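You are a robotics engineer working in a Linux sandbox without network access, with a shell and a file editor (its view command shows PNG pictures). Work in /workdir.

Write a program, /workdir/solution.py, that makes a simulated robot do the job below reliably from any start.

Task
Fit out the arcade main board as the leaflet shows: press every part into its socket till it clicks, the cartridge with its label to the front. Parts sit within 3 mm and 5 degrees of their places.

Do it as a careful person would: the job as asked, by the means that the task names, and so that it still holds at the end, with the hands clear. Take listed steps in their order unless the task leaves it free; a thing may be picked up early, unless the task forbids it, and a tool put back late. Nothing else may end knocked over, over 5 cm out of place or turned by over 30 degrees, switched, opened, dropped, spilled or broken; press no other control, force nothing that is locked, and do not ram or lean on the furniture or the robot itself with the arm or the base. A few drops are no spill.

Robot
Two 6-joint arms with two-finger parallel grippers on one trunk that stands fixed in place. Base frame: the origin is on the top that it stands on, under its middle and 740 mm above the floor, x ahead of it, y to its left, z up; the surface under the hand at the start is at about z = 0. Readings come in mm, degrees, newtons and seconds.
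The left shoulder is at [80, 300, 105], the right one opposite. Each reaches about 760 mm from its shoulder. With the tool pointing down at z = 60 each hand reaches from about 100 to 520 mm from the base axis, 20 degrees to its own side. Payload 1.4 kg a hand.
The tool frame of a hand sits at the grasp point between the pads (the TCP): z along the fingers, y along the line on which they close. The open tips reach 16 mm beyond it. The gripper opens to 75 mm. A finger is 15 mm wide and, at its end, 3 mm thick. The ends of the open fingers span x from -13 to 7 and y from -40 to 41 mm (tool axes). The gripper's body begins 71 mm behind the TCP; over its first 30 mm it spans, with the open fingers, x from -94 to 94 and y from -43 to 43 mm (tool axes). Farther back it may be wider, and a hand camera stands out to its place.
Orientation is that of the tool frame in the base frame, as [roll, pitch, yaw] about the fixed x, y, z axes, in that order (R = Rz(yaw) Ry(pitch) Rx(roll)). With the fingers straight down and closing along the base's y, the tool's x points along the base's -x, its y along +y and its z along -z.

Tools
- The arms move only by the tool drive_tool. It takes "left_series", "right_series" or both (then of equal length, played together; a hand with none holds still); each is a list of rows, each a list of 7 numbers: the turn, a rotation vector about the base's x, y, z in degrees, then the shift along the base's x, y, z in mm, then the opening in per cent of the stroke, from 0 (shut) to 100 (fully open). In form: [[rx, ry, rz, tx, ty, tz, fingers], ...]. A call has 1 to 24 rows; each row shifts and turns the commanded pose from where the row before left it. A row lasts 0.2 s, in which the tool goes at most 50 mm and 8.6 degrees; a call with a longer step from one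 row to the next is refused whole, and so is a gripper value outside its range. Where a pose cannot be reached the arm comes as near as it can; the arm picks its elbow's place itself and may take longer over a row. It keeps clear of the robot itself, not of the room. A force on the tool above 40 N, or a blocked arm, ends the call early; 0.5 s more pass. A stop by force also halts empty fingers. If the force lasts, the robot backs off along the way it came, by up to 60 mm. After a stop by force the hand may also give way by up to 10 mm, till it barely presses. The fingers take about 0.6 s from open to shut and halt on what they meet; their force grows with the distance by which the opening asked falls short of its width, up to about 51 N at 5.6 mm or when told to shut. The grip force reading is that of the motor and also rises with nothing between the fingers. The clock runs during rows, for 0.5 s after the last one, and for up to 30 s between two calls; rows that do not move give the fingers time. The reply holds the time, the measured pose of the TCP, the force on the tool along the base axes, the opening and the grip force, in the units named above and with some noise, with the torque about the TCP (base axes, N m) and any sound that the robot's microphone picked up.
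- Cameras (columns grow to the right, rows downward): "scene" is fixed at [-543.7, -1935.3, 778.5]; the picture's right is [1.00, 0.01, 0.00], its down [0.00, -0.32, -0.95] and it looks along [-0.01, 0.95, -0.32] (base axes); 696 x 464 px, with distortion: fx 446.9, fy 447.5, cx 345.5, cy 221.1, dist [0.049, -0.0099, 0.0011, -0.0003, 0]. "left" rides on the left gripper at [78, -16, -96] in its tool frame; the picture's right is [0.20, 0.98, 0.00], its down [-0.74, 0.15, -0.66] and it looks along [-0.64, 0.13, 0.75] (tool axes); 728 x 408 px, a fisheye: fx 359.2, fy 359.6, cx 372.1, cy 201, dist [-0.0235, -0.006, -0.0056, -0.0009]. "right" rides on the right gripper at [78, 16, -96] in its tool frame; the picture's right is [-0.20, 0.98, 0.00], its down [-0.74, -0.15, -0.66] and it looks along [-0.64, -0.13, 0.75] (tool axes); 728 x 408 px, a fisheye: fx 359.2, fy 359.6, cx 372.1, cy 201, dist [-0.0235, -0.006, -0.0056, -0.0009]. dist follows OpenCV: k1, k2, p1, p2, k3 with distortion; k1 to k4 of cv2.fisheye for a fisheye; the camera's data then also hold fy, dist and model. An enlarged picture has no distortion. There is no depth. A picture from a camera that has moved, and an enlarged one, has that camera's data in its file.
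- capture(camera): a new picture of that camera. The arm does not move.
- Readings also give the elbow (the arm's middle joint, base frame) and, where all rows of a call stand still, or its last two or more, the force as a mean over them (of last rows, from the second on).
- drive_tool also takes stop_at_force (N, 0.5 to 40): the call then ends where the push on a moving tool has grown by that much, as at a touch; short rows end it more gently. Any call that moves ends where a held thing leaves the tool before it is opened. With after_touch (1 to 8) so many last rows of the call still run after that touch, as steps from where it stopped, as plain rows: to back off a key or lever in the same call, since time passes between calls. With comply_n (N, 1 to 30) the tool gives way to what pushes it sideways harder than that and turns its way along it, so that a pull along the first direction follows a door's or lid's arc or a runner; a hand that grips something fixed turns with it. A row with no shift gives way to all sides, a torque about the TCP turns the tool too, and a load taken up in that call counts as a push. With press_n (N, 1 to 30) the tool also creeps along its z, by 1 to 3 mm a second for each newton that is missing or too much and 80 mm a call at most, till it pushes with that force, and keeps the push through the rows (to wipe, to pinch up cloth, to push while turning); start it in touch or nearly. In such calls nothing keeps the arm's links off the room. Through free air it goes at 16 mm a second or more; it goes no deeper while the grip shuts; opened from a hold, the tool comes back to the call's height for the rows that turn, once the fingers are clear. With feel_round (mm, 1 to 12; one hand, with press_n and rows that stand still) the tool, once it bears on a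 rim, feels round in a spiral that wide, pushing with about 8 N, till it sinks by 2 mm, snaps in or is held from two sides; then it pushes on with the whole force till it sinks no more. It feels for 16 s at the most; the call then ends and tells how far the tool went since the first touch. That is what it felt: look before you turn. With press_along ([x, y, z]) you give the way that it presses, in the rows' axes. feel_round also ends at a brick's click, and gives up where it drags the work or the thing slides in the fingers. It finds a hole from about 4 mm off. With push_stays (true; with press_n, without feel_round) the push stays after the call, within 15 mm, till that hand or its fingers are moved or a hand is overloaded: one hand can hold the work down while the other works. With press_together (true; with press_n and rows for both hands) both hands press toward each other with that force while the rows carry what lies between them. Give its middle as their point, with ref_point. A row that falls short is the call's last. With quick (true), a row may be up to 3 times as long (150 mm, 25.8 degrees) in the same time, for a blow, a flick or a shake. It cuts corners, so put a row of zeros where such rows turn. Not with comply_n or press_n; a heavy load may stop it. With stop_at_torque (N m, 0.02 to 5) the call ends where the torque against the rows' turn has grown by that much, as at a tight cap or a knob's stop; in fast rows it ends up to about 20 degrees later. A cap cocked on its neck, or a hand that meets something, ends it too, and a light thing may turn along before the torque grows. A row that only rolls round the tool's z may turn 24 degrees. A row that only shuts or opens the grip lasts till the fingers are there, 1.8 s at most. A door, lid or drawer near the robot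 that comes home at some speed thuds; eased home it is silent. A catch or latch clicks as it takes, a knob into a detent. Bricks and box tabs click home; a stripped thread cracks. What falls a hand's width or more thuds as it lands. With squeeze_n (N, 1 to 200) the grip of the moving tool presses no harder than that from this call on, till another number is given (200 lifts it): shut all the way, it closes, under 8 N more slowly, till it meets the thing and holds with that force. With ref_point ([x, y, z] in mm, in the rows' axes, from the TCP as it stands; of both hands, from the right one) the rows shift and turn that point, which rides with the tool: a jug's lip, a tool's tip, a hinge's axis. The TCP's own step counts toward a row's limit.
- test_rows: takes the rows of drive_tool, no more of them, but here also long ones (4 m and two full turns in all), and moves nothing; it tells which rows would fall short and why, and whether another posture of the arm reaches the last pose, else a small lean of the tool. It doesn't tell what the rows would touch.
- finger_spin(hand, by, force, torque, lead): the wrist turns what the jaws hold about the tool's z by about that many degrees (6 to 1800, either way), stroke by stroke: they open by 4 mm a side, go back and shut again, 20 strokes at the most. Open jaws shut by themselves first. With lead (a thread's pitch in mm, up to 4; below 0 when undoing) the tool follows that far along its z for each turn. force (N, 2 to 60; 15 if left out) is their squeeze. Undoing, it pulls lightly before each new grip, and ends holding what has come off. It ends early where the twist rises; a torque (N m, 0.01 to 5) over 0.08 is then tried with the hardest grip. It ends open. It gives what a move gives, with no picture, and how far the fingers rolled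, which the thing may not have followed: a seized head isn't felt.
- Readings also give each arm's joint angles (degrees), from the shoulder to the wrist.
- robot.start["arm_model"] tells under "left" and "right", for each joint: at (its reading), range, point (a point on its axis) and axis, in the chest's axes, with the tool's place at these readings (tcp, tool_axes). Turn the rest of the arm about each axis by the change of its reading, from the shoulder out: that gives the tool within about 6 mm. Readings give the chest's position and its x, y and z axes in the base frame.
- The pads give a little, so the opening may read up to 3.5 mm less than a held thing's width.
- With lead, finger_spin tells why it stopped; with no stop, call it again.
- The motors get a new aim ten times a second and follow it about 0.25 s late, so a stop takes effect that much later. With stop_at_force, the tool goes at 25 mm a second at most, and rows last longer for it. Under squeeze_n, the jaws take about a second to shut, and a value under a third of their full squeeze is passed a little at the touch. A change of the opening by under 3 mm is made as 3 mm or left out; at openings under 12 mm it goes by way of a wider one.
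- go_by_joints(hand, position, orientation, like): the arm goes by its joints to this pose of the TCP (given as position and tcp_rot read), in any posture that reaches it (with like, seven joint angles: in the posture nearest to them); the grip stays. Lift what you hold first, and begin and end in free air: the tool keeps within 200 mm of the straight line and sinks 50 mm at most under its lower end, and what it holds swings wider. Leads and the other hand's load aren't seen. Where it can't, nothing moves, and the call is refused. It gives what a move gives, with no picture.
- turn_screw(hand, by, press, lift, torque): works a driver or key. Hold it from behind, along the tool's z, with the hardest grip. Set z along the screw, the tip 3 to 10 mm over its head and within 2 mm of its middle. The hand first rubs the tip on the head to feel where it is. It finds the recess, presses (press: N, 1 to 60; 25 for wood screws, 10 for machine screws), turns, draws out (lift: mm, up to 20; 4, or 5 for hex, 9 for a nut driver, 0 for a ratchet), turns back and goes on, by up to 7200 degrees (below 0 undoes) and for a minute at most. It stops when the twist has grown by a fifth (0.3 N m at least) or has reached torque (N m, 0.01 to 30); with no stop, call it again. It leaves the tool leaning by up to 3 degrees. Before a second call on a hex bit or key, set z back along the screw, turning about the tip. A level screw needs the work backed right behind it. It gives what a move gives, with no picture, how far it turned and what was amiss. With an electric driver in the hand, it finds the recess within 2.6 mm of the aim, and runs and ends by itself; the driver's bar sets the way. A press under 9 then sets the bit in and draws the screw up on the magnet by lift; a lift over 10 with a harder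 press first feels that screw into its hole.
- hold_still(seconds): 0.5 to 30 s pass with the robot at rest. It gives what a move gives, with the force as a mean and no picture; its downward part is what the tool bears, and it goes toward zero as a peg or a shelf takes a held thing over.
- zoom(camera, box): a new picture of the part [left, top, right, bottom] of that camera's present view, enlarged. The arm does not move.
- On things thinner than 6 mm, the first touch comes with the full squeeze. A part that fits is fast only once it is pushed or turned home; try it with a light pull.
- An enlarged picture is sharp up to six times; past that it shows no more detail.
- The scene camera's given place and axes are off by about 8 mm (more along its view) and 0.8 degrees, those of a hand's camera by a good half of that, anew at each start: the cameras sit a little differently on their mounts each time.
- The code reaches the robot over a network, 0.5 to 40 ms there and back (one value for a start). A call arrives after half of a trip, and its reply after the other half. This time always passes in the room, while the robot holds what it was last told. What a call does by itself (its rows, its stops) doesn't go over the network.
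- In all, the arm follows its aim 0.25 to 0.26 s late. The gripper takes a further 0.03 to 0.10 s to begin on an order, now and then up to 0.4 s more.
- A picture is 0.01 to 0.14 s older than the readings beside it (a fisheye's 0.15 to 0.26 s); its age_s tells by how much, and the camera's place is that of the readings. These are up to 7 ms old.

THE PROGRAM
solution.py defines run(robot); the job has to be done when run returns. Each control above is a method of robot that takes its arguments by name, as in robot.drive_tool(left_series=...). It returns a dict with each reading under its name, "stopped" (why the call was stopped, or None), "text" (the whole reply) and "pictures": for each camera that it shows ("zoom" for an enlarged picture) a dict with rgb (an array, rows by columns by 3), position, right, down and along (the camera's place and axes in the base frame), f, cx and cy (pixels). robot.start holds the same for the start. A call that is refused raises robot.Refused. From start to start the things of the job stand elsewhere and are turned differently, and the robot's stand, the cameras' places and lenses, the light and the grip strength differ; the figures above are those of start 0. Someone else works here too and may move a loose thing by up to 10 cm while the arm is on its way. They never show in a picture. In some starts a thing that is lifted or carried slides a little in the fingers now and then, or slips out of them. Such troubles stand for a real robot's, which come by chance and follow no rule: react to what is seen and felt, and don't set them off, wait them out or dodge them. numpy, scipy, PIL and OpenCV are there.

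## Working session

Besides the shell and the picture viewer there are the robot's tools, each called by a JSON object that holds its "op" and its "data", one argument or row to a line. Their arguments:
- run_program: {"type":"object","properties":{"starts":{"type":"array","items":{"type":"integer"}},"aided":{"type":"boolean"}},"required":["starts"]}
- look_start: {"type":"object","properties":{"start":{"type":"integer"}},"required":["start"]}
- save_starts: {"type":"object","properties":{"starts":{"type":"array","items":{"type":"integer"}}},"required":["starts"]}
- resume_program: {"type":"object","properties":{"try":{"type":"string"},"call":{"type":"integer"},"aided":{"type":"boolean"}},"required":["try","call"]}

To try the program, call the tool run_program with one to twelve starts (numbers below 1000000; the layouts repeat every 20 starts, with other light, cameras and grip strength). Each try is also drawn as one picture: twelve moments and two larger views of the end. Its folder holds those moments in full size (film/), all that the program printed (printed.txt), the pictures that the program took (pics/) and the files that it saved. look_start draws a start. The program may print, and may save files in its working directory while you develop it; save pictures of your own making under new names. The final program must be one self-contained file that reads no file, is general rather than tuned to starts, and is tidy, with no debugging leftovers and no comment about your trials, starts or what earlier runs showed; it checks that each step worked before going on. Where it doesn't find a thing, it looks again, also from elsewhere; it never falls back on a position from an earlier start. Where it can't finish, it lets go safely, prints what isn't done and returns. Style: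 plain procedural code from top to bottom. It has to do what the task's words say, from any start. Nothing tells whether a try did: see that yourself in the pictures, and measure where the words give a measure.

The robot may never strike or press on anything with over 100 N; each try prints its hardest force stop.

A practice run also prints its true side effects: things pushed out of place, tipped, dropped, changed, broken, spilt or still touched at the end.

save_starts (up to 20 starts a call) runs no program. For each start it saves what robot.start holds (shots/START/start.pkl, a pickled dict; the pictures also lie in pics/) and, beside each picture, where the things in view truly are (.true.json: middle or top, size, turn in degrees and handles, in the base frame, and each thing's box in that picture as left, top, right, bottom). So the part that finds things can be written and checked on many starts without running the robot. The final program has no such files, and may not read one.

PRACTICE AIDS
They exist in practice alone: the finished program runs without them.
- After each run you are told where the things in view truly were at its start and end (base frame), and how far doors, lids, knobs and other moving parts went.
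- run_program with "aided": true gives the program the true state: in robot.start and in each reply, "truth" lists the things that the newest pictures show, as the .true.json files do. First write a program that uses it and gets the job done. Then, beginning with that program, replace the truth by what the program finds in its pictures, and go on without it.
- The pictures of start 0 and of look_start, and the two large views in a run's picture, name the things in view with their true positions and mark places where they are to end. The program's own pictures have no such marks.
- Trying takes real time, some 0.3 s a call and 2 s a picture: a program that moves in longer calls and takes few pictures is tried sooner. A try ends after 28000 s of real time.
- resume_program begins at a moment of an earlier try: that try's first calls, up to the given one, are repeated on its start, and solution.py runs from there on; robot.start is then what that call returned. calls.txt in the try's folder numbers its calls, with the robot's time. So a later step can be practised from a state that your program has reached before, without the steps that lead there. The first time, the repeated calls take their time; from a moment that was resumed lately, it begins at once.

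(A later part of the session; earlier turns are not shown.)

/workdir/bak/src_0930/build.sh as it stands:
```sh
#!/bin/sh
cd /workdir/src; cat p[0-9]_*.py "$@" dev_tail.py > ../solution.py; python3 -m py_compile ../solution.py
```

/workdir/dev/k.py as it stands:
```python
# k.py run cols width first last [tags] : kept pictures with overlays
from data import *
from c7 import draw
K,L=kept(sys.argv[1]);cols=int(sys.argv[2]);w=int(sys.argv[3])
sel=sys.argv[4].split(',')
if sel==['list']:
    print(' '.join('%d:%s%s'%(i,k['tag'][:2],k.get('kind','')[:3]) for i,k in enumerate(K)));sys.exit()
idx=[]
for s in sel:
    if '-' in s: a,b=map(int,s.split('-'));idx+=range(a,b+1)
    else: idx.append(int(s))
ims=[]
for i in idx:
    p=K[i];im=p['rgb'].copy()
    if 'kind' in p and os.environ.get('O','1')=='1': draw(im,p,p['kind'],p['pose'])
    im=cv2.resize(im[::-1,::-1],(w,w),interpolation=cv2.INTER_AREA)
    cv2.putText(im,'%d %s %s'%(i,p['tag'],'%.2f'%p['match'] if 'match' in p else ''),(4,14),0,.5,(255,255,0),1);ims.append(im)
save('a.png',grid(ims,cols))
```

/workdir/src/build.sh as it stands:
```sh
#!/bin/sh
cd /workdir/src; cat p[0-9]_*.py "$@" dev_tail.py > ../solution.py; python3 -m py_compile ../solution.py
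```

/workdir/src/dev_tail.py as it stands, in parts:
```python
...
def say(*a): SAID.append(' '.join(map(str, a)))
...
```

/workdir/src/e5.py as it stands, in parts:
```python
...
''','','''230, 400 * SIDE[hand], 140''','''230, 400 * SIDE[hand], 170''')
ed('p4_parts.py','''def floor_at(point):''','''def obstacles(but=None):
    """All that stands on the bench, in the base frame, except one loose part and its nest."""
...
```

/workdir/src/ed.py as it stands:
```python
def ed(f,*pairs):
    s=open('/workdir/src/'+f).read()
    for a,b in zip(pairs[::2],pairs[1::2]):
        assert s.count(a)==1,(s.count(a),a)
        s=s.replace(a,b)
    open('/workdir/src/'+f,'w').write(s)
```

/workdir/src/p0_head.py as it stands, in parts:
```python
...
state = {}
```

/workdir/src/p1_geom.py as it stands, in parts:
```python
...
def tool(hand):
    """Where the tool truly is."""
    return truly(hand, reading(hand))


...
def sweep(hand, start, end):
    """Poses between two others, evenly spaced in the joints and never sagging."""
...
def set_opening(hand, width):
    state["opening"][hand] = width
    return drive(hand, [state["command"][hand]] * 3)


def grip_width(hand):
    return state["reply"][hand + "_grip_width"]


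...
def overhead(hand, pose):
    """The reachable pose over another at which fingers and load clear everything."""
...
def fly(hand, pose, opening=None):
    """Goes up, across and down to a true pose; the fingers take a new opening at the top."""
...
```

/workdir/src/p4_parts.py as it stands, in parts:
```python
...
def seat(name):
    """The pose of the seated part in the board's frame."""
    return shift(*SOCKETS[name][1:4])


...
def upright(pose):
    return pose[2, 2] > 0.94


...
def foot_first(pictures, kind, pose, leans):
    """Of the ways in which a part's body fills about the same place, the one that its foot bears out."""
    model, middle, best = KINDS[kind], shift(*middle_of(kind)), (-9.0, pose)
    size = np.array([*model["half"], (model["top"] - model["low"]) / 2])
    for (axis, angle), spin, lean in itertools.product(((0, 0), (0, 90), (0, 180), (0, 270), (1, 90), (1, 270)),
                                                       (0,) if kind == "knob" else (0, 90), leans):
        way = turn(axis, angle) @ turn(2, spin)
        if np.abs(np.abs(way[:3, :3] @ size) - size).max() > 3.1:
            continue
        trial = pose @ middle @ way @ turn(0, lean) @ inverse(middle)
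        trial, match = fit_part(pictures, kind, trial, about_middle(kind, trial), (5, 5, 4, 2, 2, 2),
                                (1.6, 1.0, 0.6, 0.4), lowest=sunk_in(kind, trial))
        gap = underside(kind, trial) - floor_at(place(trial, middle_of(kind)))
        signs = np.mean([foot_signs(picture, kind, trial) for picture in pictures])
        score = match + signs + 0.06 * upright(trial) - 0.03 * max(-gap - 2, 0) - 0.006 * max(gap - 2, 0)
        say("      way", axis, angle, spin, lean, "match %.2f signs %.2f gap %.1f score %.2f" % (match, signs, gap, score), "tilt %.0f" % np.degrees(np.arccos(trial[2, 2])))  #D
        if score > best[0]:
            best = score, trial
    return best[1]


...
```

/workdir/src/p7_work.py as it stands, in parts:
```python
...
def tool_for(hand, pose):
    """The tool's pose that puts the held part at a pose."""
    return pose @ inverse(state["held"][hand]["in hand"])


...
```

```bash
cd /workdir/src; cat p2_board.py p3_tray.py; cat ../dev/f3.py
```

```text
# ---------------------------------------------------------------------------------------------
# Pictures

def given_mount(hand, picture):
    """The camera's pose in the tool's frame, as the robot tells it."""
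    u, _, v = np.linalg.svd(np.array([picture["right"], picture["down"], picture["along"]]).T)
    mount = shift(78, -16 * SIDE[hand], -96)
    mount[:3, :3] = reading(hand)[:3, :3].T @ u @ v
    return mount


def with_pose(hand, picture):
    """Adds to a picture the camera's pose as read and as it truly is."""
    picture = dict(picture, hand=hand, read=reading(hand) @ state["mount"][hand],
                   stance=posture(hand, reading(hand)), tool=tool(hand), width=grip_width(hand))
    picture["camera"] = camera_pose(picture, state["errors"][hand])
    return picture


def camera_pose(picture, errors):
    return arm_error(picture["hand"], picture["stance"], errors) @ picture["read"] @ nudge(errors[15:])


def lens_mount(hand):
    """The camera's true pose in the tool's frame."""
    return state["mount"][hand] @ nudge(state["errors"][hand][15:])


def through_fisheye(lens, rays):
    angle = np.arctan2(np.hypot(rays[..., 0], rays[..., 1]), rays[..., 2])
    bent = angle * (1 + sum(k * angle ** (2 * i + 2) for i, k in enumerate(lens["dist"])))
    scale = bent / np.maximum(np.hypot(rays[..., 0], rays[..., 1]), 1e-9)
    return rays[..., :2] * scale[..., None] * (lens["f"], lens["fy"]) + (lens["cx"], lens["cy"])


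def pixels(picture, points):
    """Where points, given in the camera's frame, show in a picture."""
    if picture.get("model") == "fisheye":
        return through_fisheye(picture, points)
    depth = np.maximum(points[..., 2:], 1e-3)
    return points[..., :2] / depth * picture["f"] + (picture["cx"], picture["cy"])


def on_plane(picture, spots, height, camera=None):
    """The points at a height that show at these spots of an enlarged picture."""
    camera = picture["camera"] if camera is None else camera
    rays = np.c_[(spots - (picture["cx"], picture["cy"])) / picture["f"], np.ones(len(spots))]
    rays = rays @ camera[:3, :3].T
    return camera[:3, 3] + rays * ((height - camera[2, 3]) / np.minimum(rays[:, 2], -1e-3))[:, None]


def sample(image, spots):
    return cv2.remap(image, spots[..., 0].astype(np.float32), spots[..., 1].astype(np.float32),
                     cv2.INTER_LINEAR, borderMode=cv2.BORDER_REPLICATE)


def wide_picture(hand):
    return with_pose(hand, state["robot"].capture(camera=hand)["pictures"][hand])


def zoom(hand, right, down, half):
    """An enlarged picture round a direction; all three are tangents of angles off the axis."""
    lens = state["robot"].start["pictures"][hand]
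    height, width = lens["rgb"].shape[:2]
    down = max(down, -0.52)
    ends = through_fisheye(lens, np.array([[right - half, down, 1], [right + half, down, 1]]))
    row = float(np.clip(ends[:, 1].mean(), 10, height - 11))
    left = float(np.clip(ends[0, 0], 0, width - 61))
    box = [left, row - 10, float(np.clip(ends[1, 0], left + 60, width - 1)), row + 10]
    reply = state["robot"].zoom(camera=hand, box=[int(round(value)) for value in box])
    return with_pose(hand, reply["pictures"]["zoom"])


def zoom_on(hand, points, least=0.17, most=0.8):
    """An enlarged picture that shows these points."""
    seen = place(inverse(tool(hand) @ lens_mount(hand)), points)
    tangents = np.clip(seen[:, :2] / np.maximum(seen[:, 2:], 10), -1.3, 1.3)
    low, high = tangents.min(0), tangents.max(0)
    half = max((high - low).max() / 2, -0.52 - low[1])
    return zoom(hand, *(low + high) / 2, np.clip(half, least, most))


# ---------------------------------------------------------------------------------------------
# Finding the board by its vias

def find_vias(picture):
    """Middles of the small yellow dots on blue, in pixels."""
    rgb = picture["rgb"].astype(np.float32)
    size = len(rgb)
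    middle = on_plane(picture, np.array([[size / 2, size / 2]]), PCB_TOP)[0]
    radius = np.clip(0.75 * picture["f"] / place(inverse(picture["camera"]), middle)[2], 1.2, 12)
    light = cv2.GaussianBlur(rgb.mean(2), (0, 0), 8) + 15
    yellow = cv2.GaussianBlur(0.7 * rgb[..., 0] + 0.3 * rgb[..., 1] - rgb[..., 2], (0, 0), 0.5 * radius)
    half = int(2.2 * radius) + 2
    ground = cv2.morphologyEx(yellow, cv2.MORPH_OPEN,
                              cv2.getStructuringElement(cv2.MORPH_ELLIPSE, (2 * half + 1,) * 2))
    dots = (yellow - ground) / light
    peaks = (dots == cv2.dilate(dots, np.ones((half + 1 | 1,) * 2))) & (dots > 0.3)
    peaks &= (ground < -0.2 * light) & (yellow > 0.15 * ground)
    half += 1
    rows, columns = np.mgrid[-half:half + 1, -half:half + 1]
    found = []
    for v, u in zip(*np.nonzero(peaks)):
        if min(u, v) < half or max(u, v) >= size - half:
            continue
        patch = dots[v - half:v + half + 1, u - half:u + half + 1] / dots[v, u]
        labels = cv2.connectedComponents((patch > 0.4).astype(np.uint8))[1]
        dot = labels == labels[half, half]
        if dot[1:-1, 1:-1].sum() == dot.sum():
            weight = np.clip(patch - 0.4, 0, 0.3) * dot
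            found.append((u + (weight * columns).sum() / weight.sum(),
                          v + (weight * rows).sum() / weight.sum()))
    return np.array(found).reshape(-1, 2)


def guess_board_poses(points):
    """Level poses of the board that bring many vias near these points, the best first."""
    seen, known = points[:, 0] + 1j * points[:, 1], VIAS[:, 0] + 1j * VIAS[:, 1]
    a, b = np.nonzero(~np.eye(len(known), dtype=bool))
    pairs = [(i, j) for i, j in itertools.combinations(range(len(seen)), 2)
             if 20 < abs(seen[i] - seen[j]) < 70]
    tree, guesses = cKDTree(VIAS), []
    for i, j in pairs[::len(pairs) // 25 + 1]:
        factor = (known[b] - known[a]) / (seen[j] - seen[i])
        fits = np.abs(np.abs(factor) - 1) < 0.14
        mapped = known[a][fits, None] + factor[fits, None] * (seen - seen[i])
        miss, nearest = tree.query(np.dstack([mapped.real, mapped.imag]))
        allowed = 0.8 + 0.04 * np.abs(seen - (seen[i] + seen[j]) / 2)
        score = np.clip(1 - (miss / allowed) ** 2, 0, 1).sum(1)
        for k in np.argsort(-score)[:1]:
            guesses.append((score[k], miss[k] < allowed, nearest[k], -np.angle(factor[fits][k], deg=True)))
    for _, hit, nearest, yaw in sorted(guesses, key=lambda guess: -guess[0])[:4]:
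        pose = turn(2, yaw)
        pose[:2, 3] = (points[hit] - place(pose, np.c_[VIAS[nearest[hit]], np.zeros(hit.sum())]))[:, :2].mean(0)
        yield shift(0, 0, PCB_TOP) @ pose, hit, nearest


def fit_board(picture, spots, pose, hit, nearest, trust):
    """Fits the board's pose to matched vias and takes in further ones; gives pose and count."""
    view, tree, first = inverse(picture["camera"]), cKDTree(VIAS), pose
    for allowed in (3.0, 1.5, 0.8, 0.4, 0.4):
        if hit.sum() < 3:
            return pose, 0
        vias = np.c_[VIAS[nearest[hit]], np.zeros(hit.sum())]

        def misfit(step):
            trial = pose @ nudge(step)
            off = pixels(picture, place(view @ trial, vias)) - spots[hit]
            doubt = np.r_[57.3 * trial[2, :2], 0.2 * (trial[2, 3] - PCB_TOP), wrap(heading(trial) - heading(first))]
            return np.r_[off.ravel(), trust * doubt * (1 if len(vias) > 6 else 3)]

        pose = pose @ nudge(least_squares(misfit, np.zeros(6), loss="soft_l1", f_scale=allowed / 2).x)
        miss, nearest = tree.query(on_plane(picture, spots, 0, inverse(pose) @ picture["camera"])[:, :2])
        hit = miss < allowed
    return pose, len(set(nearest[hit]))


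def see_board(picture):
    """The board's pose as this picture shows it, or None; counts the vias in picture["vias"]."""
    spots = find_vias(picture)
    picture["vias"] = 0
    if len(spots) < 3:
        return None
    points = on_plane(picture, spots, PCB_TOP)
    trust = 0.5 if state["calibrated"][picture["hand"]] else 0.02
    if state["board"] is not None:
        miss, nearest = cKDTree(VIAS).query(place(inverse(state["board"]), points)[:, :2])
        pose, count = fit_board(picture, spots, state["board"], miss < 3.5, nearest, trust)
        if count >= max(3, 0.4 * len(spots)) or count >= 9:
            picture["vias"] = count
            return pose
    for guess in guess_board_poses(points):
        pose, count = fit_board(picture, spots, *guess, trust)
        if count >= max(7, 0.3 * len(spots)):
            picture["vias"] = count
            return pose
    return None


def levelled(pose, height):
    return level(pose[0, 3], pose[1, 3], height, heading(pose))


def blue_patch(picture):
    """Middle of the largest blue patch on the bench, or None."""
    grid = np.stack(np.meshgrid(np.arange(60, 560, 3.0), np.arange(-400, 400, 3.0), [PCB_TOP]), -1)[:, :, 0]
    spots = pixels(picture, place(inverse(picture["camera"]), grid))
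    height, width = picture["rgb"].shape[:2]
    rgb = sample(picture["rgb"], spots).astype(float)
    blue = (rgb[..., 2] > 1.5 * rgb[..., 0] + 10) & (rgb[..., 2] > 1.15 * rgb[..., 1])
    blue &= (spots > 0).all(2) & (spots < (width, height)).all(2)
    blue = cv2.morphologyEx(blue.astype(np.uint8), cv2.MORPH_CLOSE, np.ones((5, 5)))
    count, labels, stats, _ = cv2.connectedComponentsWithStats(blue)
    if count < 2 or stats[1:, 4].max() < 900:
        return None
    return grid[labels == 1 + stats[1:, 4].argmax()].mean(0)


# ---------------------------------------------------------------------------------------------
# Learning the errors of the arms

def note_view(picture, board):
    """Keeps a sight of the board for fit_arms(); a new spell begins where the board has moved."""
    if state["board"] is not None and np.linalg.norm((board - state["board"])[:2, 3]) > 18:
        state["spell"] += 1
    state["board"] = levelled(board, PCB_TOP)
    state["views"].append(dict(hand=picture["hand"], stance=picture["stance"], read=picture["read"],
                               board=inverse(picture["camera"]) @ board, spell=state["spell"]))


def fit_arms():
    """Finds the errors that make the board lie level and still in all views."""
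    views, hands, size = state["views"], list(SIDE), len(ERROR_MEAN)
    remembered = {}

    def boards(hand, errors):
        key = hand, errors.tobytes()
        if key not in remembered:
            remembered[key] = {i: camera_pose(view, errors) @ view["board"]
                               for i, view in enumerate(views) if view["hand"] == hand}
        return remembered[key]

    def misfit(both):
        errors = dict(zip(hands, both.reshape(2, size)))
        seen = {**boards("left", errors["left"]), **boards("right", errors["right"])}
        terms = [(errors[hand] - ERROR_MEAN) / ERROR_SPREAD for hand in hands]
        for i, view in enumerate(views):
            terms.append(np.r_[seen[i][2, :2] * 57.3 / 0.07, (seen[i][2, 3] - PCB_TOP) / 0.3])
            if i and views[i - 1]["spell"] == view["spell"]:
                drift = np.r_[(seen[i] - seen[i - 1])[:2, 3] / 0.5,
                              wrap(heading(seen[i]) - heading(seen[i - 1])) / 0.15]
                terms.append(drift / (1 + (drift @ drift) / state["doubt"] ** 2) ** 0.4)
        for hand, tips in state["tips"].items():
            sight = place(inverse(state["mount"][hand] @ nudge(errors[hand][15:])), fingertips(hand))
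            terms.append((sight[:, :2] / sight[:, 2:] - tips).ravel() / 0.002)
        return np.concatenate(terms)

    both = np.r_[state["errors"]["left"], state["errors"]["right"]]
    for state["doubt"] in (40.0, 6.0):
        both = least_squares(misfit, both, x_scale=np.tile(ERROR_SPREAD, 2), max_nfev=6).x
    state["errors"] = dict(zip(hands, both.reshape(2, size)))
    state["board"] = levelled(camera_pose(views[-1], state["errors"][views[-1]["hand"]]) @ views[-1]["board"], PCB_TOP)
    return misfit(both)


def fingertips(hand):
    """The corners of the open fingers that stand out farthest in the hand's pictures."""
    return [(5.0, y - 1.2 * SIDE[hand], 15.6) for y in (-38.7, 38.7)]


def find_fingertips(hand, pictures):
    """Directions of the open fingertips, which alone stay dark while the background changes."""
    picture = pictures[0]
    brightest = cv2.GaussianBlur(np.max([each["rgb"].max(2) for each in pictures], 0).astype(np.float32), (0, 0), 1)
    tips = []
    for u, v in pixels(picture, place(inverse(lens_mount(hand)), fingertips(hand))).astype(int):
        half = int(0.11 * picture["f"])
        patch = brightest[v - half:v + half, u - half:u + half]
        dark, bright = np.percentile(patch[-half // 2:], 5), np.percentile(patch[:half], 40)
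        _, labels, stats, _ = cv2.connectedComponentsWithStats((patch < 0.6 * dark + 0.4 * bright).astype(np.uint8))
        touching = [k for k in set(labels[-1]) if k]
        if not touching or bright < dark + 25:
            return None
        rows, columns = np.nonzero(labels == max(touching, key=lambda k: stats[k, 4]))
        end = rows < rows.min() + 0.005 * picture["f"]
        if rows.min() == 0:
            return None
        tips.append((u - half + columns[end].mean(), v - half + rows.min() - 0.5))
    return (np.array(tips) - (picture["cx"], picture["cy"])) / picture["f"]


# ---------------------------------------------------------------------------------------------
# Finding the trays

def from_above(picture, height, xs, ys):
    """The picture laid out on a level grid, and where it shows that grid at all."""
    grid = np.stack(np.meshgrid(xs, ys, [height], indexing="ij"), -1)[:, :, 0]
    seen = place(inverse(picture["camera"]), grid)
    spots = pixels(picture, seen)
    rows, columns = picture["rgb"].shape[:2]
    shown = (spots > 2).all(2) & (spots < (columns - 3, rows - 3)).all(2) & (seen[..., 2] > 20)
    return grid, sample(picture["rgb"], spots).astype(np.float32), shown


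def see_tray(hand, pictures):
    """The level pose of the grey rectangle on a hand's side, or None."""
    xs, ys = np.arange(30.0, 630, 1.5), np.arange(-300.0, 300, 1.5) + 290 * SIDE[hand]
    slopes = []
    for picture in pictures:
        grid, rgb, shown = from_above(picture, 8.0, xs, ys)
        if state["board"] is not None:
            shown &= (np.abs(place(inverse(state["board"]), grid)[..., :2]) > (131, 91)).any(2)
        light = np.log(cv2.GaussianBlur(rgb.mean(2), (0, 0), 0.7) + 10)
        shown = cv2.erode(shown.astype(np.uint8), np.ones((5, 5)))
        slopes.append(np.dstack(np.gradient(light)) * shown[..., None])
    best, middle = (0.0, None), (len(xs) - 1) / 2
    long, short = (np.round((TRAY_HALF[::-1] - 1.5) / 1.5)).astype(int)
    for yaw in np.arange(-90.0, 90, 1.5):
        warp = cv2.getRotationMatrix2D((middle, middle), -yaw, 1)
        turned = np.array([cv2.warpAffine(slope @ turn(2, yaw)[:2, :2].astype(np.float32), warp, slope.shape[:2])
                           for slope in slopes])
        edges = np.tanh((np.abs(turned) - 1.5 * np.abs(turned[..., ::-1])).clip(0).max(0) / 0.05)
        ends = cv2.blur(cv2.GaussianBlur(edges[..., 0], (0, 0), 1.5), (2 * short, 1))
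        sides = cv2.blur(cv2.GaussianBlur(edges[..., 1], (0, 0), 1.5), (1, 2 * long))
        score = sum(np.sqrt(np.roll(lines, sign * half, axis).clip(0)) for sign in (1, -1)
                    for lines, half, axis in ((ends, long, 0), (sides, short, 1))) / 4
        at = np.unravel_index(score.argmax(), score.shape)
        if score[at] > best[0]:
            offset = turn(2, yaw)[:2, :2] @ (np.array(at) - middle) * 1.5
            best = score[at], level(xs.mean() + offset[0], ys.mean() + offset[1], 0, yaw - 90)
    say("tray", best[0].round(2), best[1][:2, 3].round(1), round(heading(best[1])))  #D
    return best[1] if best[0] > 0.76 else None
# note_parts on kept triples: f3.py RUN first_index kind[,kind] radius
from data import *
from c7 import draw
import time
K,L=kept(sys.argv[1]);ims=[]
for a in sys.argv[2:]:
    i,kinds,rad=a.split(':');i=int(i);V=K[i:i+3];rad=int(rad)
    S.state.pop('edges',None);S.state.update(parts=[],phantoms=[],filled=[])
    mid=V[0]['middle'] if 'middle' in V[0] else S.state['trays'][V[0]['hand']][:3,3]
    tiles=[t for t in S.tiles_round(S.shift(*mid[:2],0),(rad,rad)) if np.hypot(t[0]-mid[0],t[1]-mid[1])<rad+8]
    im=V[0]['rgb'].copy()
    for kind in (S.TRAY_KINDS[kinds] if kinds in S.SIDE else kinds.replace('_',' ').split(',')):
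        S.SAID.clear();t0=time.time()
        S.note_parts(V,kind,tiles,S.search_parts(V,kind,tiles,S.rests(kind)[:1]))
        w=sorted([l for l in S.SAID if 'way' in l],key=lambda l:-float(l.split('score')[1].split()[0]));print('\n'.join(w[:int(os.environ.get('W',0))]),end='');print(i,'%.0fs'%(time.time()-t0),' '.join(' '.join(l.split()) for l in S.SAID if 'way' not in l)[:330])
    for p in S.state['parts']: draw(im,V[0],p['kind'],p['pose'])
    ims.append(cv2.resize(im[::-1,::-1],(640,640)))
    for v in V: v.pop('maps',None)
save('a.png',grid(ims,3))
```

```bash
cd /workdir/dev; W=10 python3 f3.py 031_start68 132:red_fuse:15; W=6 python3 f3.py 029_start57 136:plug:15 170:plug:15 191:plug:90
```

```text
      way 0 0 0 25 match 0.49 signs 0.07 gap 0.4 score 0.56 tilt 110
      way 0 0 0 0 match 0.48 signs 0.06 gap 3.6 score 0.53 tilt 86
      way 0 0 0 -25 match 0.48 signs 0.02 gap 0.2 score 0.50 tilt 70
      way 0 180 0 -25 match 0.39 signs -0.07 gap 1.4 score 0.32 tilt 116
      way 0 180 0 25 match 0.41 signs -0.09 gap -0.5 score 0.32 tilt 66
      way 0 180 0 0 match 0.41 signs -0.15 gap 4.5 score 0.25 tilt 92132 6s fits red fuse [] fits red fuse [0.54, 0.54, 0.42, 0.41, 0.36, 0.36] found red fuse [ 351.8 -210. 15. ] heading -60 tilt 110
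      way 0 0 0 -25 match 0.64 signs 0.13 gap 1.4 score 0.76 tilt 61
      way 0 270 0 25 match 0.56 signs 0.06 gap -1.4 score 0.62 tilt 50
      way 0 0 0 0 match 0.47 signs 0.10 gap -2.2 score 0.56 tilt 101
      way 0 90 0 -25 match 0.52 signs 0.04 gap 2.1 score 0.56 tilt 152
      way 0 180 0 0 match 0.50 signs 0.06 gap 1.1 score 0.56 tilt 77
      way 0 180 0 25 match 0.49 signs 0.05 gap 2.3 score 0.54 tilt 71136 11s fits plug [] fits plug [0.54, 0.48, 0.48, 0.48, 0.42, 0.38] found plug [ 279.5 -330.7 8.4] heading 148 tilt 61
      way 0 0 0 -25 match 0.67 signs 0.13 gap 0.5 score 0.80 tilt 60
      way 0 270 0 25 match 0.62 signs 0.11 gap -0.7 score 0.73 tilt 55
      way 0 180 0 25 match 0.50 signs 0.07 gap 1.0 score 0.57 tilt 71
      way 0 180 0 0 match 0.48 signs 0.07 gap -0.4 score 0.55 tilt 77
      way 0 0 0 0 match 0.48 signs 0.05 gap 1.0 score 0.53 tilt 92
      way 0 0 0 25 match 0.48 signs 0.06 gap -2.5 score 0.53 tilt 120170 10s fits plug [] fits plug [0.59, 0.59, 0.55, 0.53, 0.49, 0.42] found plug [ 279.6 -331. 8.3] heading 145 tilt 60
      way 0 0 0 0 match 0.61 signs 0.22 gap 1.2 score 0.82 tilt 90
      way 0 180 0 25 match 0.60 signs 0.12 gap 0.7 score 0.72 tilt 60
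      way 0 270 0 -25 match 0.56 signs 0.08 gap -0.8 score 0.64 tilt 52
      way 0 180 0 -25 match 0.50 signs 0.12 gap -0.1 score 0.62 tilt 126
      way 0 180 0 0 match 0.48 signs 0.10 gap -1.7 score 0.58 tilt 100
      way 0 0 0 0 match 0.49 signs 0.06 gap 0.9 score 0.55 tilt 80191 15s fits plug [] fits plug [0.72, 0.55, 0.55, 0.51, 0.51, 0.5] found plug [ 312.8 -336.6 12.3] heading 15 tilt 90 found plug [ 283. -331. 8.3] heading -32 tilt 60
```

```bash
cd /workdir/src; cp -r /workdir/src /workdir/bak/src_1235; PYTHONPATH=. python3 - <<'E'
from ed import ed
ed('p4_parts.py', """        score = match + signs + 0.06 * upright(trial) - 0.03 * max(-gap - 2, 0) - 0.006 * max(gap - 2, 0)
""", """        flat = np.abs(trial[2, :3]).max() > 0.99
        score = match + signs + 0.06 * upright(trial) + 0.05 * flat - 0.03 * max(-gap - 2, 0) - 0.006 * max(gap - 2, 0)
""")
E
./build.sh; cd ../dev; W=3 python3 f3.py 031_start68 132:red_fuse:15; W=3 python3 f3.py 029_start57 136:plug:15 170:plug:15 191:plug:90; ls /workdir; ls /workdir/src/t_*.py; cat /workdir/src/t_scatter.py /workdir/src/resume.py
```

```text
      way 0 0 0 0 match 0.48 signs 0.06 gap 3.6 score 0.58 tilt 86
      way 0 0 0 25 match 0.49 signs 0.07 gap 0.4 score 0.56 tilt 110
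      way 0 0 0 -25 match 0.48 signs 0.02 gap 0.2 score 0.50 tilt 70132 6s fits red fuse [] fits red fuse [0.54, 0.54, 0.42, 0.41, 0.36, 0.36] found red fuse [ 352.4 -210. 11.9] heading -59 tilt 86
      way 0 0 0 -25 match 0.64 signs 0.13 gap 1.4 score 0.76 tilt 61
      way 0 270 0 25 match 0.56 signs 0.06 gap -1.4 score 0.62 tilt 50
      way 0 0 0 0 match 0.47 signs 0.10 gap -2.2 score 0.56 tilt 101136 12s fits plug [] fits plug [0.54, 0.48, 0.48, 0.48, 0.42, 0.38] found plug [ 279.5 -330.7 8.4] heading 148 tilt 61
      way 0 0 0 -25 match 0.67 signs 0.13 gap 0.5 score 0.80 tilt 60
      way 0 270 0 25 match 0.62 signs 0.11 gap -0.7 score 0.73 tilt 55
      way 0 0 0 0 match 0.48 signs 0.05 gap 1.0 score 0.58 tilt 92170 9s fits plug [] fits plug [0.59, 0.59, 0.55, 0.53, 0.49, 0.42] found plug [ 279.6 -331. 8.3] heading 145 tilt 60
      way 0 0 0 0 match 0.61 signs 0.22 gap 1.2 score 0.87 tilt 90
      way 0 180 0 25 match 0.60 signs 0.12 gap 0.7 score 0.72 tilt 60
      way 0 270 0 -25 match 0.56 signs 0.08 gap -0.8 score 0.64 tilt 52191 15s fits plug [] fits plug [0.72, 0.55, 0.55, 0.51, 0.51, 0.5] found plug [ 312.8 -336.6 12.3] heading 15 tilt 90 found plug [ 283. -331. 8.3] heading -32 tilt 60
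__pycache__
bak
dev
pics
runs
shots
solution.py
src
start0
v
/workdir/src/t_all.py
/workdir/src/t_dither.py
/workdir/src/t_drag.py
/workdir/src/t_feel.py
/workdir/src/t_meet.py
/workdir/src/t_off.py
/workdir/src/t_one.py
/workdir/src/t_push.py
/workdir/src/t_scatter.py
/workdir/src/t_survey.py


def test(robot):
    restore(robot)
    rng = np.random.default_rng(SEED)
    for hand in ("right", "left"):
        tray = state["trays"][hand]
        names = [n for n in SOCKETS if SOCKETS[n][0] in TRAY_KINDS[hand]]
        spots = [(-20, 115), (45, 120), (-75, 110), (20, 25), (-30, -25), (25, -25), (-30, 25), (-85, -20), (20, 72)]
        if hand == "left": spots = [(-70, -125), (0, -125), (70, -125), (-100, 20), (0, 0)]
        for name, (dx, dy) in zip(rng.permutation(names), spots):
            for part in state["parts"]: part.pop("options", None)
            part = [p for p in state["parts"] if p["kind"] == SOCKETS[name][0]][0]
            (q, l), (cost, pose, opening) = min(pick_options(part).items(), key=lambda o: o[1][0] + abs(o[0][1]) + 20 * (o[0][0] % 2))
            if not pick(dict(part=part, pose=pose, grip=grasp(part["kind"], q, l), opening=opening, width=thickness(part["kind"], q))):
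                print("no pick", name); state["parts"] = [p for p in state["parts"] if p is not part]; continue
            fly(hand, eased(hand, facing(hand, tray[0, 3] + dx, tray[1, 3] + dy, 112, rng.uniform(-80, 80), rng.uniform(0, 15), rng.uniform(-15, 15))))
            state["held"][hand] = None
            set_opening(hand, STROKE)
        for middle in (tray[:3, 3] + (0, 0, 10), tray[:3, 3] + (0, -90 * SIDE[hand], 10)):
            for roll in (0, 75, -75):
                pose = view_pose(hand, middle, 130, roll, 0, -0.45)
                if pose is not None and fly(hand, pose, STROKE):
                    keep(zoom(hand, 0, -0.4, 0.62), "tray", middle=middle, truth=state["robot"].log[-1][2].get("truth"))
        park(hand)
SEED = 1
# resume.py RUN NAME [test.py]: builds a solution.py that goes on from before that socket
import sys,pickle,base64,zlib,subprocess
L=pickle.load(open(f'/workdir/runs/{sys.argv[1]}/log.pkl','rb'))
call,snap=L['states'][sys.argv[2]] if sys.argv[2]!='END' else (len(L['log']),pickle.dumps({k:v for k,v in L['state'].items() if k!='edges'}))
call+=int(__import__('os').environ.get('OFF',0))
import os,glob
L0=L if 'left' in L['start']['pictures'] else pickle.load(open(f'/workdir/runs/{os.environ["LENS"]}/log.pkl','rb'))
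lens={h:{k:v for k,v in L0['start']['pictures'][h].items() if k in ('f','fy','cx','cy','dist','model')} for h in ('left','right')}
last=[{k:v for k,v in r.items() if k!='pictures'} for n,kw,r in L['log'][:call-int(__import__('os').environ.get('OFF',0))] if 'left_position' in r][-1]
blob=base64.b64encode(zlib.compress(pickle.dumps((snap,lens,last))))
open('/tmp/r.py','w').write(f'''

def restore(robot):
    import base64, zlib
    snap, lens, last = pickle.loads(zlib.decompress(base64.b64decode({blob!r})))
    state.clear(); state.update(pickle.loads(snap))
    state.update(robot=robot, reply=last)
    state.setdefault("lost", {{}}); state.setdefault("failed", []); state.setdefault("phantoms", [])
    for part in state["parts"]: part.setdefault("nested", True)
    robot.start = dict(last, pictures={{h: dict(p, rgb=np.zeros((408, 728, 3), np.uint8)) for h, p in lens.items()}})
FIRST = {sys.argv[2]!r}
def test(robot):
    restore(robot)
    names = list(SOCKETS)[list(SOCKETS).index(FIRST):]
    for name in names[:HOWMANY]: fit_socket(name)
HOWMANY = 1
''')
subprocess.run(['./build.sh','/tmp/r.py',*sys.argv[3:]],check=True)
subprocess.run(['python3','-c','import solution as S\nclass R: pass\nS.restore(R())'],cwd='/workdir',check=True)
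print('resume at call',call)
```

```bash
cd /workdir/runs; ls | wc -l; for d in 02[0-9]_* 03[0-9]_*; do if [ -f $d/printed.txt ]; then f=$(grep -h "FAILED" $d/printed.txt | sed 's/ call.*//; s/FAILED //; s/held //' | tr '\n' ';' | cut -c1-150); [ -n "$f" ] && echo "$d: $f"; fi; done; ls 031_start68; ls -d 02[0-9]_* 03[0-9]_* | wc -l
```

```text
78
021_start43: CPU plan True True;CPU plan True False;CPU plan True True;CPU plan True True;SOUND plan True False;SOUND plan True False;SOUND plan True True;SOUND pl
023_start47: K1 plan True True;K1 plan True True;K1 plan True True;K1 plan True True;K3 plan True True;K3 plan True False;K3 plan True False;VOL plan True True;
023_start49: USB plan True False;USB plan True False;K1 plan True True;K1 plan True True;K1 plan True True;K1 plan True True;
023_start50: SOUND plan False False;SOUND plan False False;SOUND plan False False;SOUND plan False False;5 A plan False False;5 A plan False False;5 A plan False F
024_start52: 10 A plan True False;10 A plan False False;10 A plan False False;10 A plan False False;
024_start57: KEYS plan True False;STICK plan False False;STICK plan False False;STICK plan True True;STICK plan False False;
029_start57: SOUND [];SOUND [];USB [];USB [];USB [];KEYS ['right'];KEYS ['right'];KEYS ['right'];KEYS [];KEYS ['right'];KEYS ['right'];KEYS [];KEYS ['right'];K1 []
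031_start68: 10 A [];10 A ['right'];
calls.txt
debug.txt
film
film.png
log.pkl
pics
printed.txt
solution.py
38
```

```bash
cd /workdir/runs; ls; for d in 02[4-9]_* 03[0-9]_*; do echo "$d: $(tail -n 2 $d/printed.txt | tr '\n' ' ' | cut -c1-220)"; done
```

```text
002_start1
003_start0
004_start0
005_start0
006_start12
007_start14
007_start6
008_start20
008_start21
008_start22
008_start23
008_start24
008_start25
008_start26
008_start27
008_start28
008_start29
009_start30
009_start31
009_start32
009_start33
009_start34
009_start35
009_start36
009_start37
009_start38
009_start39
010_start40
011_start0
012_start0
013_start40
014_start40
014_start41
015_start42
015_start43
015_start44
016_start42
017_start42
018_start42
019_start44
020_start43
021_start43
022_start44
023_start45
023_start46
023_start47
023_start48
023_start49
023_start50
024_start51
024_start52
024_start53
024_start54
024_start55
024_start56
024_start57
024_start58
025_start57
026_start57
027_start50
028_start50
029_start57
030_start59
030_start60
030_start61
030_start62
030_start63
030_start64
030_start70
030_start72
031_start65
031_start66
031_start67
031_start68
031_start69
031_start71
031_start77
031_start84
024_start51: All parts have clicked home. pecks  | slips 0 stops 0 calls 514 pics 168 
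024_start52: Not done: red fuse in 10 A pecks  | slips 1 stops 0 calls 485 pics 172 
024_start53: All parts have clicked home. pecks  | slips 0 stops 0 calls 540 pics 176 
024_start54: All parts have clicked home. pecks  | slips 0 stops 1 calls 465 pics 158 
024_start55: All parts have clicked home. pecks  | slips 1 stops 0 calls 524 pics 164 
024_start56: All parts have clicked home. pecks  | slips 1 stops 0 calls 573 pics 176 
024_start57: Not done: plug in STICK pecks  | slips 1 stops 1 calls 526 pics 188 
024_start58: All parts have clicked home. pecks 5 A:0/6- 5 A:1/22 | slips 2 stops 1 calls 549 pics 179 
025_start57: no pick KEYS pecks  | slips 2 stops 0 calls 209 pics 70 
026_start57: -4 True [ 0.2  0.2 -0.  -0.6  0.4  0.1] [-1.7, -0.1, 1.3] [-0.7 -0.5 -0.5  2.5 -0.6 -2.4] pecks  | slips 0 stops 0 calls 19 pics 4 
027_start50:                                   ~~~~~^^^^^^^^^^ KeyError: 'failed' 
028_start50: ['5 A'] pecks 5 A:0/6- 5 A:1/22 | slips 1 stops 1 calls 154 pics 48 
029_start57: ['SOUND', 'RAM 2', 'RAM 1', 'GAME', 'KEYS'] pecks USB:0/6- USB:1/22- USB:2/22- USB:3/22 KEYS:0/22- KEYS:1/22- KEYS:2/22- KEYS:3/22- KEYS:4/22- KEYS:5/22- KEYS:6/22- KEYS:7/22- KEYS:8/22- KEYS:9/22- KEYS:10/22- KEYS:11/22
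030_start59: All parts have clicked home. pecks K2:0/6- K2:1/22 K3:0/6- K3:1/22 5 A:0/6- 5 A:1/22 10 A:0/6- 10 A:1/22 | slips 1 stops 0 calls 578 pics 187 
030_start60: All parts have clicked home. pecks RAM 2:0/6- RAM 2:1/22- RAM 2:2/22- RAM 2:3/22- RAM 2:4/17 | slips 4 stops 0 calls 615 pics 200 
030_start61: All parts have clicked home. pecks  | slips 2 stops 0 calls 523 pics 164 
030_start62: All parts have clicked home. pecks K1:0/6- K1:1/17 5 A:0/6- 5 A:1/22 | slips 4 stops 3 calls 483 pics 163 
030_start63: All parts have clicked home. pecks  | slips 0 stops 0 calls 522 pics 170 
030_start64: Not done: heat sink in CPU, sound card in SOUND, memory card in RAM 2, memory card in RAM 1, cartridge in GAME, dongle in USB, plug in KEYS, plug in STICK, relay in K1, relay in K2, relay in K3, knob in VOL, orange fuse 
030_start70: All parts have clicked home. pecks KEYS:0/6- KEYS:1/22 STICK:0/6- STICK:1/22 K2:0/6- K2:1/22 10 A:0/6- 10 A:1/22 | slips 0 stops 3 calls 576 pics 197 
030_start72: All parts have clicked home. pecks  | slips 0 stops 0 calls 459 pics 157 
031_start65: All parts have clicked home. pecks 5 A:0/6- 5 A:1/22 | slips 1 stops 0 calls 490 pics 172 
031_start66: All parts have clicked home. pecks  | slips 2 stops 0 calls 548 pics 176 
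031_start67: All parts have clicked home. pecks  | slips 1 stops 1 calls 548 pics 178 
031_start68: All parts have clicked home. pecks 10 A:0/6- 10 A:1/22 | slips 2 stops 0 calls 624 pics 199 
031_start69: All parts have clicked home. pecks  | slips 1 stops 0 calls 553 pics 177 
031_start71: All parts have clicked home. pecks  | slips 1 stops 0 calls 518 pics 170 
031_start77: All parts have clicked home. pecks  | slips 1 stops 0 calls 485 pics 168 
031_start84: All parts have clicked home. pecks  | slips 1 stops 0 calls 556 pics 177 
```

```bash
cd /workdir/src; cat > t_drop.py <<'E'


DROP = ["CPU", "SOUND", "RAM 2", "GAME"]
DROPPED = set()
_approach = approach
def approach(name, hand):
    if name in DROP and name not in DROPPED:
        DROPPED.add(name)
        rng = np.random.default_rng(int(abs(state["board"][0, 3]) * 100) + len(DROPPED))
        a, b = overhead(hand, tool(hand)), overhead(hand, tool_for(hand, state["board"] @ seat(name)))
        way = [a, *sweep(hand, a, b), b]
        share = rng.uniform(0, 0.9)
        fly(hand, way[int(len(way) * share)])
        say("DROP", name, round(share, 2), tool(hand)[:3, 3].round(), "call", len(state["robot"].log))
        print("DROP", name, round(share, 2), tool(hand)[:3, 3].round(), "call", len(state["robot"].log))
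        set_opening(hand, min(grip_width(hand) + 25, 75)); set_opening(hand, 0)
    return _approach(name, hand)
_run = run
_fs = fit_socket
def fit_socket(name):
    if name in ("CPU", "SOUND", "RAM 2", "GAME"):
        _fs(name)
        print(name, "OK" if name in state["filled"] else "NOT", "call", len(state["robot"].log))
def return_board(): pass
def test(robot):
    DROPPED.clear()
    _run(robot)
E
./build.sh t_drop.py
```

```text
(no output)
```

{"op": "run_program", "data": {
  "starts": [0,1]
}}

```text
start 0: the program ran to its end; ended at 1586 s after 546 calls; force stops 0; side effects: none; picture: runs/032_start0/film.png
truly, at the start (base frame, mm): arcade main board middle [408.0, -53.0, 16.0], turned -89.0 degrees; volume knob middle [420.0, -393.0, 14.0], turned -90.0 degrees; large heat sink middle [325.0, 143.0, 17.0], turned -90.0 degrees; memory card middle [436.0, 221.0, 21.0], turned -90.0 degrees; memory card middle [380.0, 221.0, 21.0], turned -90.0 degrees; sound card middle [320.0, 227.0, 23.0], turned -90.0 degrees; blue relay middle [310.0, -297.0, 20.0], turned -90.0 degrees; blue relay middle [310.0, -345.0, 20.0], turned -90.0 degrees; blue relay middle [310.0, -393.0, 20.0], turned -90.0 degrees; red fuse middle [358.0, -345.0, 16.0], turned -90.0 degrees; orange fuse middle [358.0, -297.0, 16.0], turned -90.0 degrees; terminal plug middle [420.0, -297.0, 17.0], turned -90.0 degrees; terminal plug middle [420.0, -345.0, 17.0], turned -90.0 degrees; wireless dongle middle [358.0, -393.0, 23.0], turned -90.0 degrees; game cartridge middle [415.0, 140.0, 36.0], turned -90.0 degrees; component tray middle [370.0, -345.0, 7.0], turned -90.0 degrees
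truly, at the end (base frame, mm): arcade main board middle [221.0, -55.0, 16.0], turned -89.0 degrees; volume knob middle [420.0, -393.0, 14.0], turned -90.0 degrees; large heat sink middle [218.0, -45.0, 28.0], turned -89.0 degrees; memory card middle [251.0, 23.0, 32.0], turned -89.0 degrees; memory card middle [379.0, 177.0, 14.0], turned -89.0 degrees; sound card middle [308.0, 138.0, 11.0], turned -105.0 degrees; blue relay middle [310.0, -297.0, 20.0], turned -90.0 degrees; blue relay middle [310.0, -345.0, 20.0], turned -90.0 degrees; blue relay middle [310.0, -393.0, 20.0], turned -90.0 degrees; red fuse middle [358.0, -345.0, 16.0], turned -90.0 degrees; orange fuse middle [358.0, -297.0, 16.0], turned -90.0 degrees; terminal plug middle [420.0, -297.0, 17.0], turned -90.0 degrees; terminal plug middle [420.0, -345.0, 17.0], turned -90.0 degrees; wireless dongle middle [358.0, -393.0, 23.0], turned -90.0 degrees; game cartridge middle [279.0, -78.0, 47.0], turned -90.0 degrees; yellow t-shirt middle [349.0, 417.0, 32.0], its own corners (two of the hem, then the upper outer ends) [[345.0, 496.0, 1.0], [353.0, 424.0, 1.0], [251.0, 368.0, 1.0], [426.0, 472.0, 1.0]], the middle of its top edge [327.0, 333.0, 5.0], 20% lying open
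DROP CPU 0.19 [317. 115. 117.] call 103
FAILED CPU held ['left'] call 106
CPU OK call 185
DROP SOUND 0.41 [290. 131. 124.] call 196
FAILED SOUND held ['left'] call 199
SOUND NOT call 338
DROP RAM 2 0.22 [364. 172. 121.] call 350
FAILED RAM 2 held ['left'] call 353
RAM 2 OK call 401
DROP GAME 0.89 [291. -65. 147.] call 412
FAILED GAME held ['left'] call 415
GAME OK call 543
Not done: sound card in SOUND, memory card in RAM 1, dongle in USB, plug in KEYS, plug in STICK, relay in K1, relay in K2, relay in K3, knob in VOL, orange fuse in 5 A, red fuse in 10 A
pecks RAM 2:0/6- RAM 2:1/22 | slips 1 stops 0 calls 546 pics 184

start 1: the program ran to its end; ended at 1113 s after 415 calls; force stops 0; side effects: none; picture: runs/032_start1/film.png
truly, at the start (base frame, mm): arcade main board middle [371.0, -35.0, 16.0], turned 104.0 degrees; volume knob middle [395.0, -341.0, 14.0], turned -112.0 degrees; large heat sink middle [334.0, 185.0, 17.0], turned -93.0 degrees; memory card middle [449.0, 256.0, 21.0], turned -93.0 degrees; memory card middle [393.0, 260.0, 21.0], turned -93.0 degrees; sound card middle [334.0, 269.0, 23.0], turned -93.0 degrees; blue relay middle [310.0, -247.0, 20.0], turned -88.0 degrees; blue relay middle [312.0, -295.0, 20.0], turned -88.0 degrees; blue relay middle [314.0, -343.0, 20.0], turned -88.0 degrees; red fuse middle [391.0, -266.0, 16.0], turned -12.0 degrees; orange fuse middle [358.0, -246.0, 16.0], turned -88.0 degrees; terminal plug middle [420.0, -244.0, 17.0], turned -88.0 degrees; terminal plug middle [422.0, -292.0, 17.0], turned -88.0 degrees; wireless dongle middle [362.0, -342.0, 23.0], turned -88.0 degrees; game cartridge middle [423.0, 177.0, 36.0], turned -93.0 degrees; component tray middle [372.0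, -293.0, 7.0], turned -88.0 degrees
truly, at the end (base frame, mm): arcade main board middle [227.0, -39.0, 16.0], turned 103.0 degrees; volume knob middle [395.0, -341.0, 14.0], turned -112.0 degrees; large heat sink middle [232.0, -48.0, 28.0], turned -77.0 degrees; memory card middle [307.0, -50.0, 32.0], turned -81.0 degrees; memory card middle [215.0, -122.0, 32.0], turned -77.0 degrees; sound card middle [254.0, -123.0, 34.0], turned -77.0 degrees; blue relay middle [310.0, -247.0, 20.0], turned -88.0 degrees; blue relay middle [312.0, -295.0, 20.0], turned -88.0 degrees; blue relay middle [314.0, -343.0, 20.0], turned -88.0 degrees; red fuse middle [391.0, -266.0, 16.0], turned -12.0 degrees; orange fuse middle [358.0, -246.0, 16.0], turned -88.0 degrees; terminal plug middle [420.0, -244.0, 17.0], turned -88.0 degrees; terminal plug middle [422.0, -292.0, 17.0], turned -88.0 degrees; wireless dongle middle [362.0, -342.0, 23.0], turned -88.0 degrees; game cartridge middle [165.0, -28.0, 47.0], turned 103.0 degrees; yellow t-shirt middle [349.0, 467.0, 32.0], its own corners (two of the hem, then the upper outer ends) [[345.0, 546.0, 1.0], [353.0, 474.0, 1.0], [251.0, 418.0, 1.0], [426.0, 522.0, 1.0]], the middle of its top edge [327.0, 383.0, 5.0], 20% lying open
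DROP CPU 0.41 [308.  90. 120.] call 100
FAILED CPU held ['left'] call 103
CPU OK call 180
DROP SOUND 0.03 [319. 267. 122.] call 191
FAILED SOUND held ['left'] call 195
SOUND OK call 248
DROP RAM 2 0.78 [292. -56. 118.] call 265
FAILED RAM 2 held ['left'] call 268
RAM 2 OK call 313
DROP GAME 0.03 [406. 174. 144.] call 325
FAILED GAME held ['left'] call 329
GAME OK call 412
Not done: memory card in RAM 1, dongle in USB, plug in KEYS, plug in STICK, relay in K1, relay in K2, relay in K3, knob in VOL, orange fuse in 5 A, red fuse in 10 A
pecks  | slips 0 stops 0 calls 415 pics 133
```

```bash
cd /workdir/dev; cat dbg.sh; ./dbg.sh 032_start0 "^DROP SOUND" "^RAM 2" | cut -c1-200 | head -120
```

```text
#!/bin/sh
# dbg.sh RUN FROM TO : compact debug between two patterns
awk -v a="$2" -v b="$3" '$0~a{on=1} on&&$0~b&&n>0{exit} on{print;n++}' /workdir/runs/$1/debug.txt | grep -v "way \|fits\|hover\|  down\|push 1\|push 2\|lifted\|heard" | sed -e 's/^ *//' -e 's/  */ /g' -e 's/\[ /[/g' | awk '/^\[[0-9]+\] /{n=$1;next} {print n,substr($0,1,110);n=""}'
 DROP SOUND 0.41 [290. 131. 124.] call 196
 FAILED SOUND
[42] tray 0.9 [360.3 184.2] -92
[45] tray by 2 [6.4 -4.3] 0.3
 found memory card [433.9 214.1 5. ] heading -91 tilt 0 nested
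 found memory card [378.2 215.3 5. ] heading -91 tilt 0 nested
 front cartridge [0. 0.7] [0. 1.15]
 found cartridge [410.1 134.3 5. ] heading -91 tilt 0 nested
```

View /workdir/runs/032_start0/film.png

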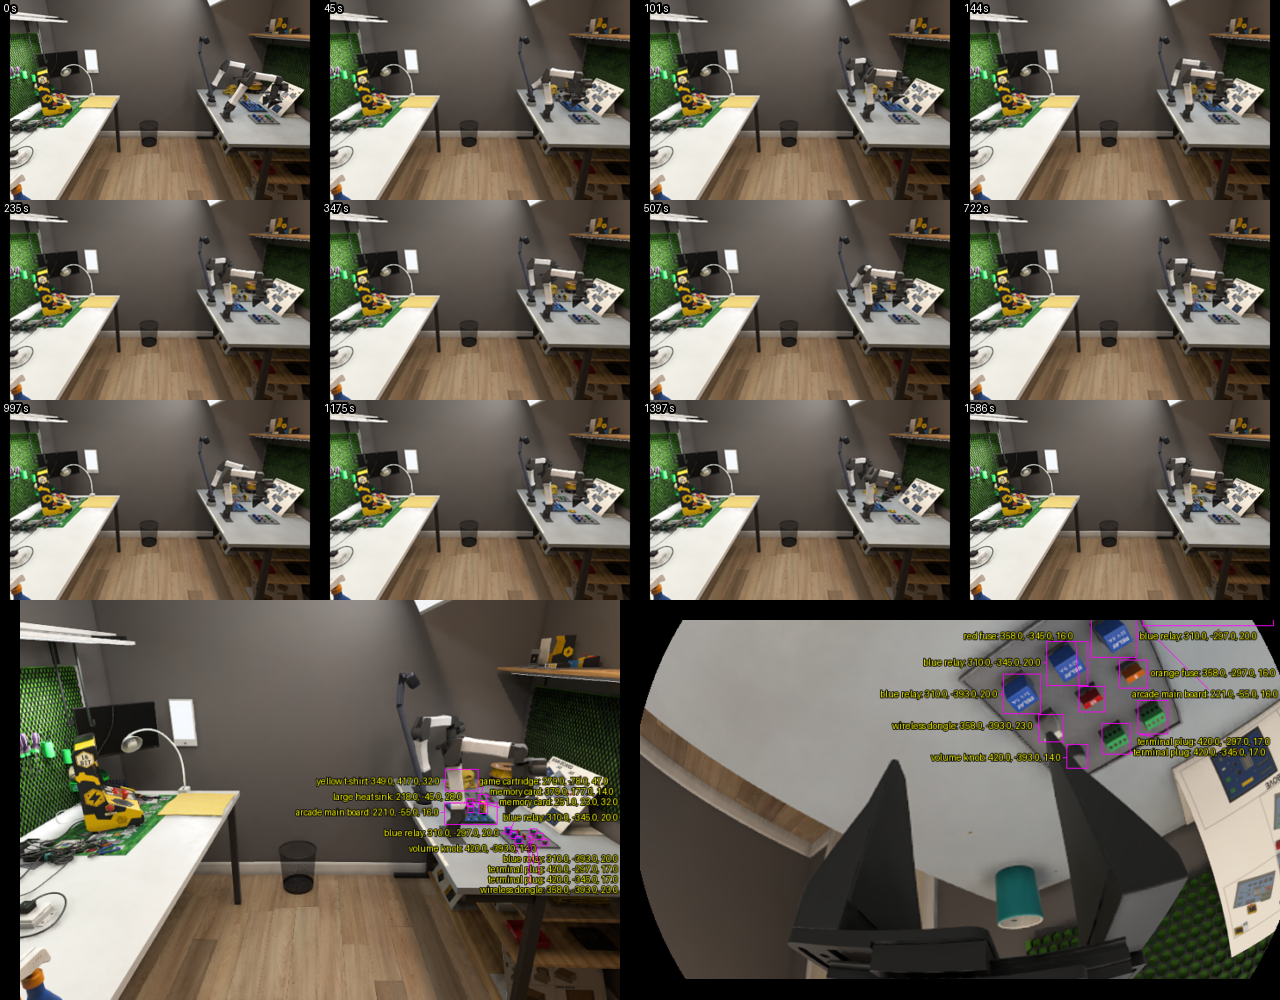

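```bash
cd /workdir/dev; python3 k.py 032_start0 3 500 list | sed -n '38,60p' | tr '\n' ';'; awk '/^DROP SOUND/{on=1} /^RAM 2/{if(on)exit} on' ../runs/032_start0/debug.txt | grep fits | tr '\n' ';' | cut -c1-1200; python3 k.py 032_start0 3 560 39-44
```

```text
  fits sound card [];  fits sound card [0.29, 0.28, 0.21, 0.18];  fits sound card [];  fits sound card [0.33, 0.32, 0.3, 0.3, 0.28, 0.26];  fits memory card [0.65, 0.58];  fits memory card [];  fits cartridge [0.74];  fits cartridge [];  fits sound card [];  fits sound card [0.35, 0.33, 0.32, 0.29, 0.28, 0.27];  fits sound card [];  fits sound card [0.33, 0.32, 0.3, 0.29, 0.29, 0.26];  fits sound card [];  fits sound card [0.31, 0.31, 0.29, 0.27, 0.25, 0.25];  fits sound card [];  fits sound card [];  fits sound card [];  fits sound card [];  fits sound card [];  fits sound card [];  fits sound card [];  fits sound card [];  fits sound card [];  fits sound card [];  fits sound card [];  fits sound card [];  fits sound card [];  fits sound card [];  fits sound card [];  fits sound card [];  fits sound card [];  fits sound card [];  fits sound card [];  fits sound card [];  fits sound card [];  fits sound card [];
```

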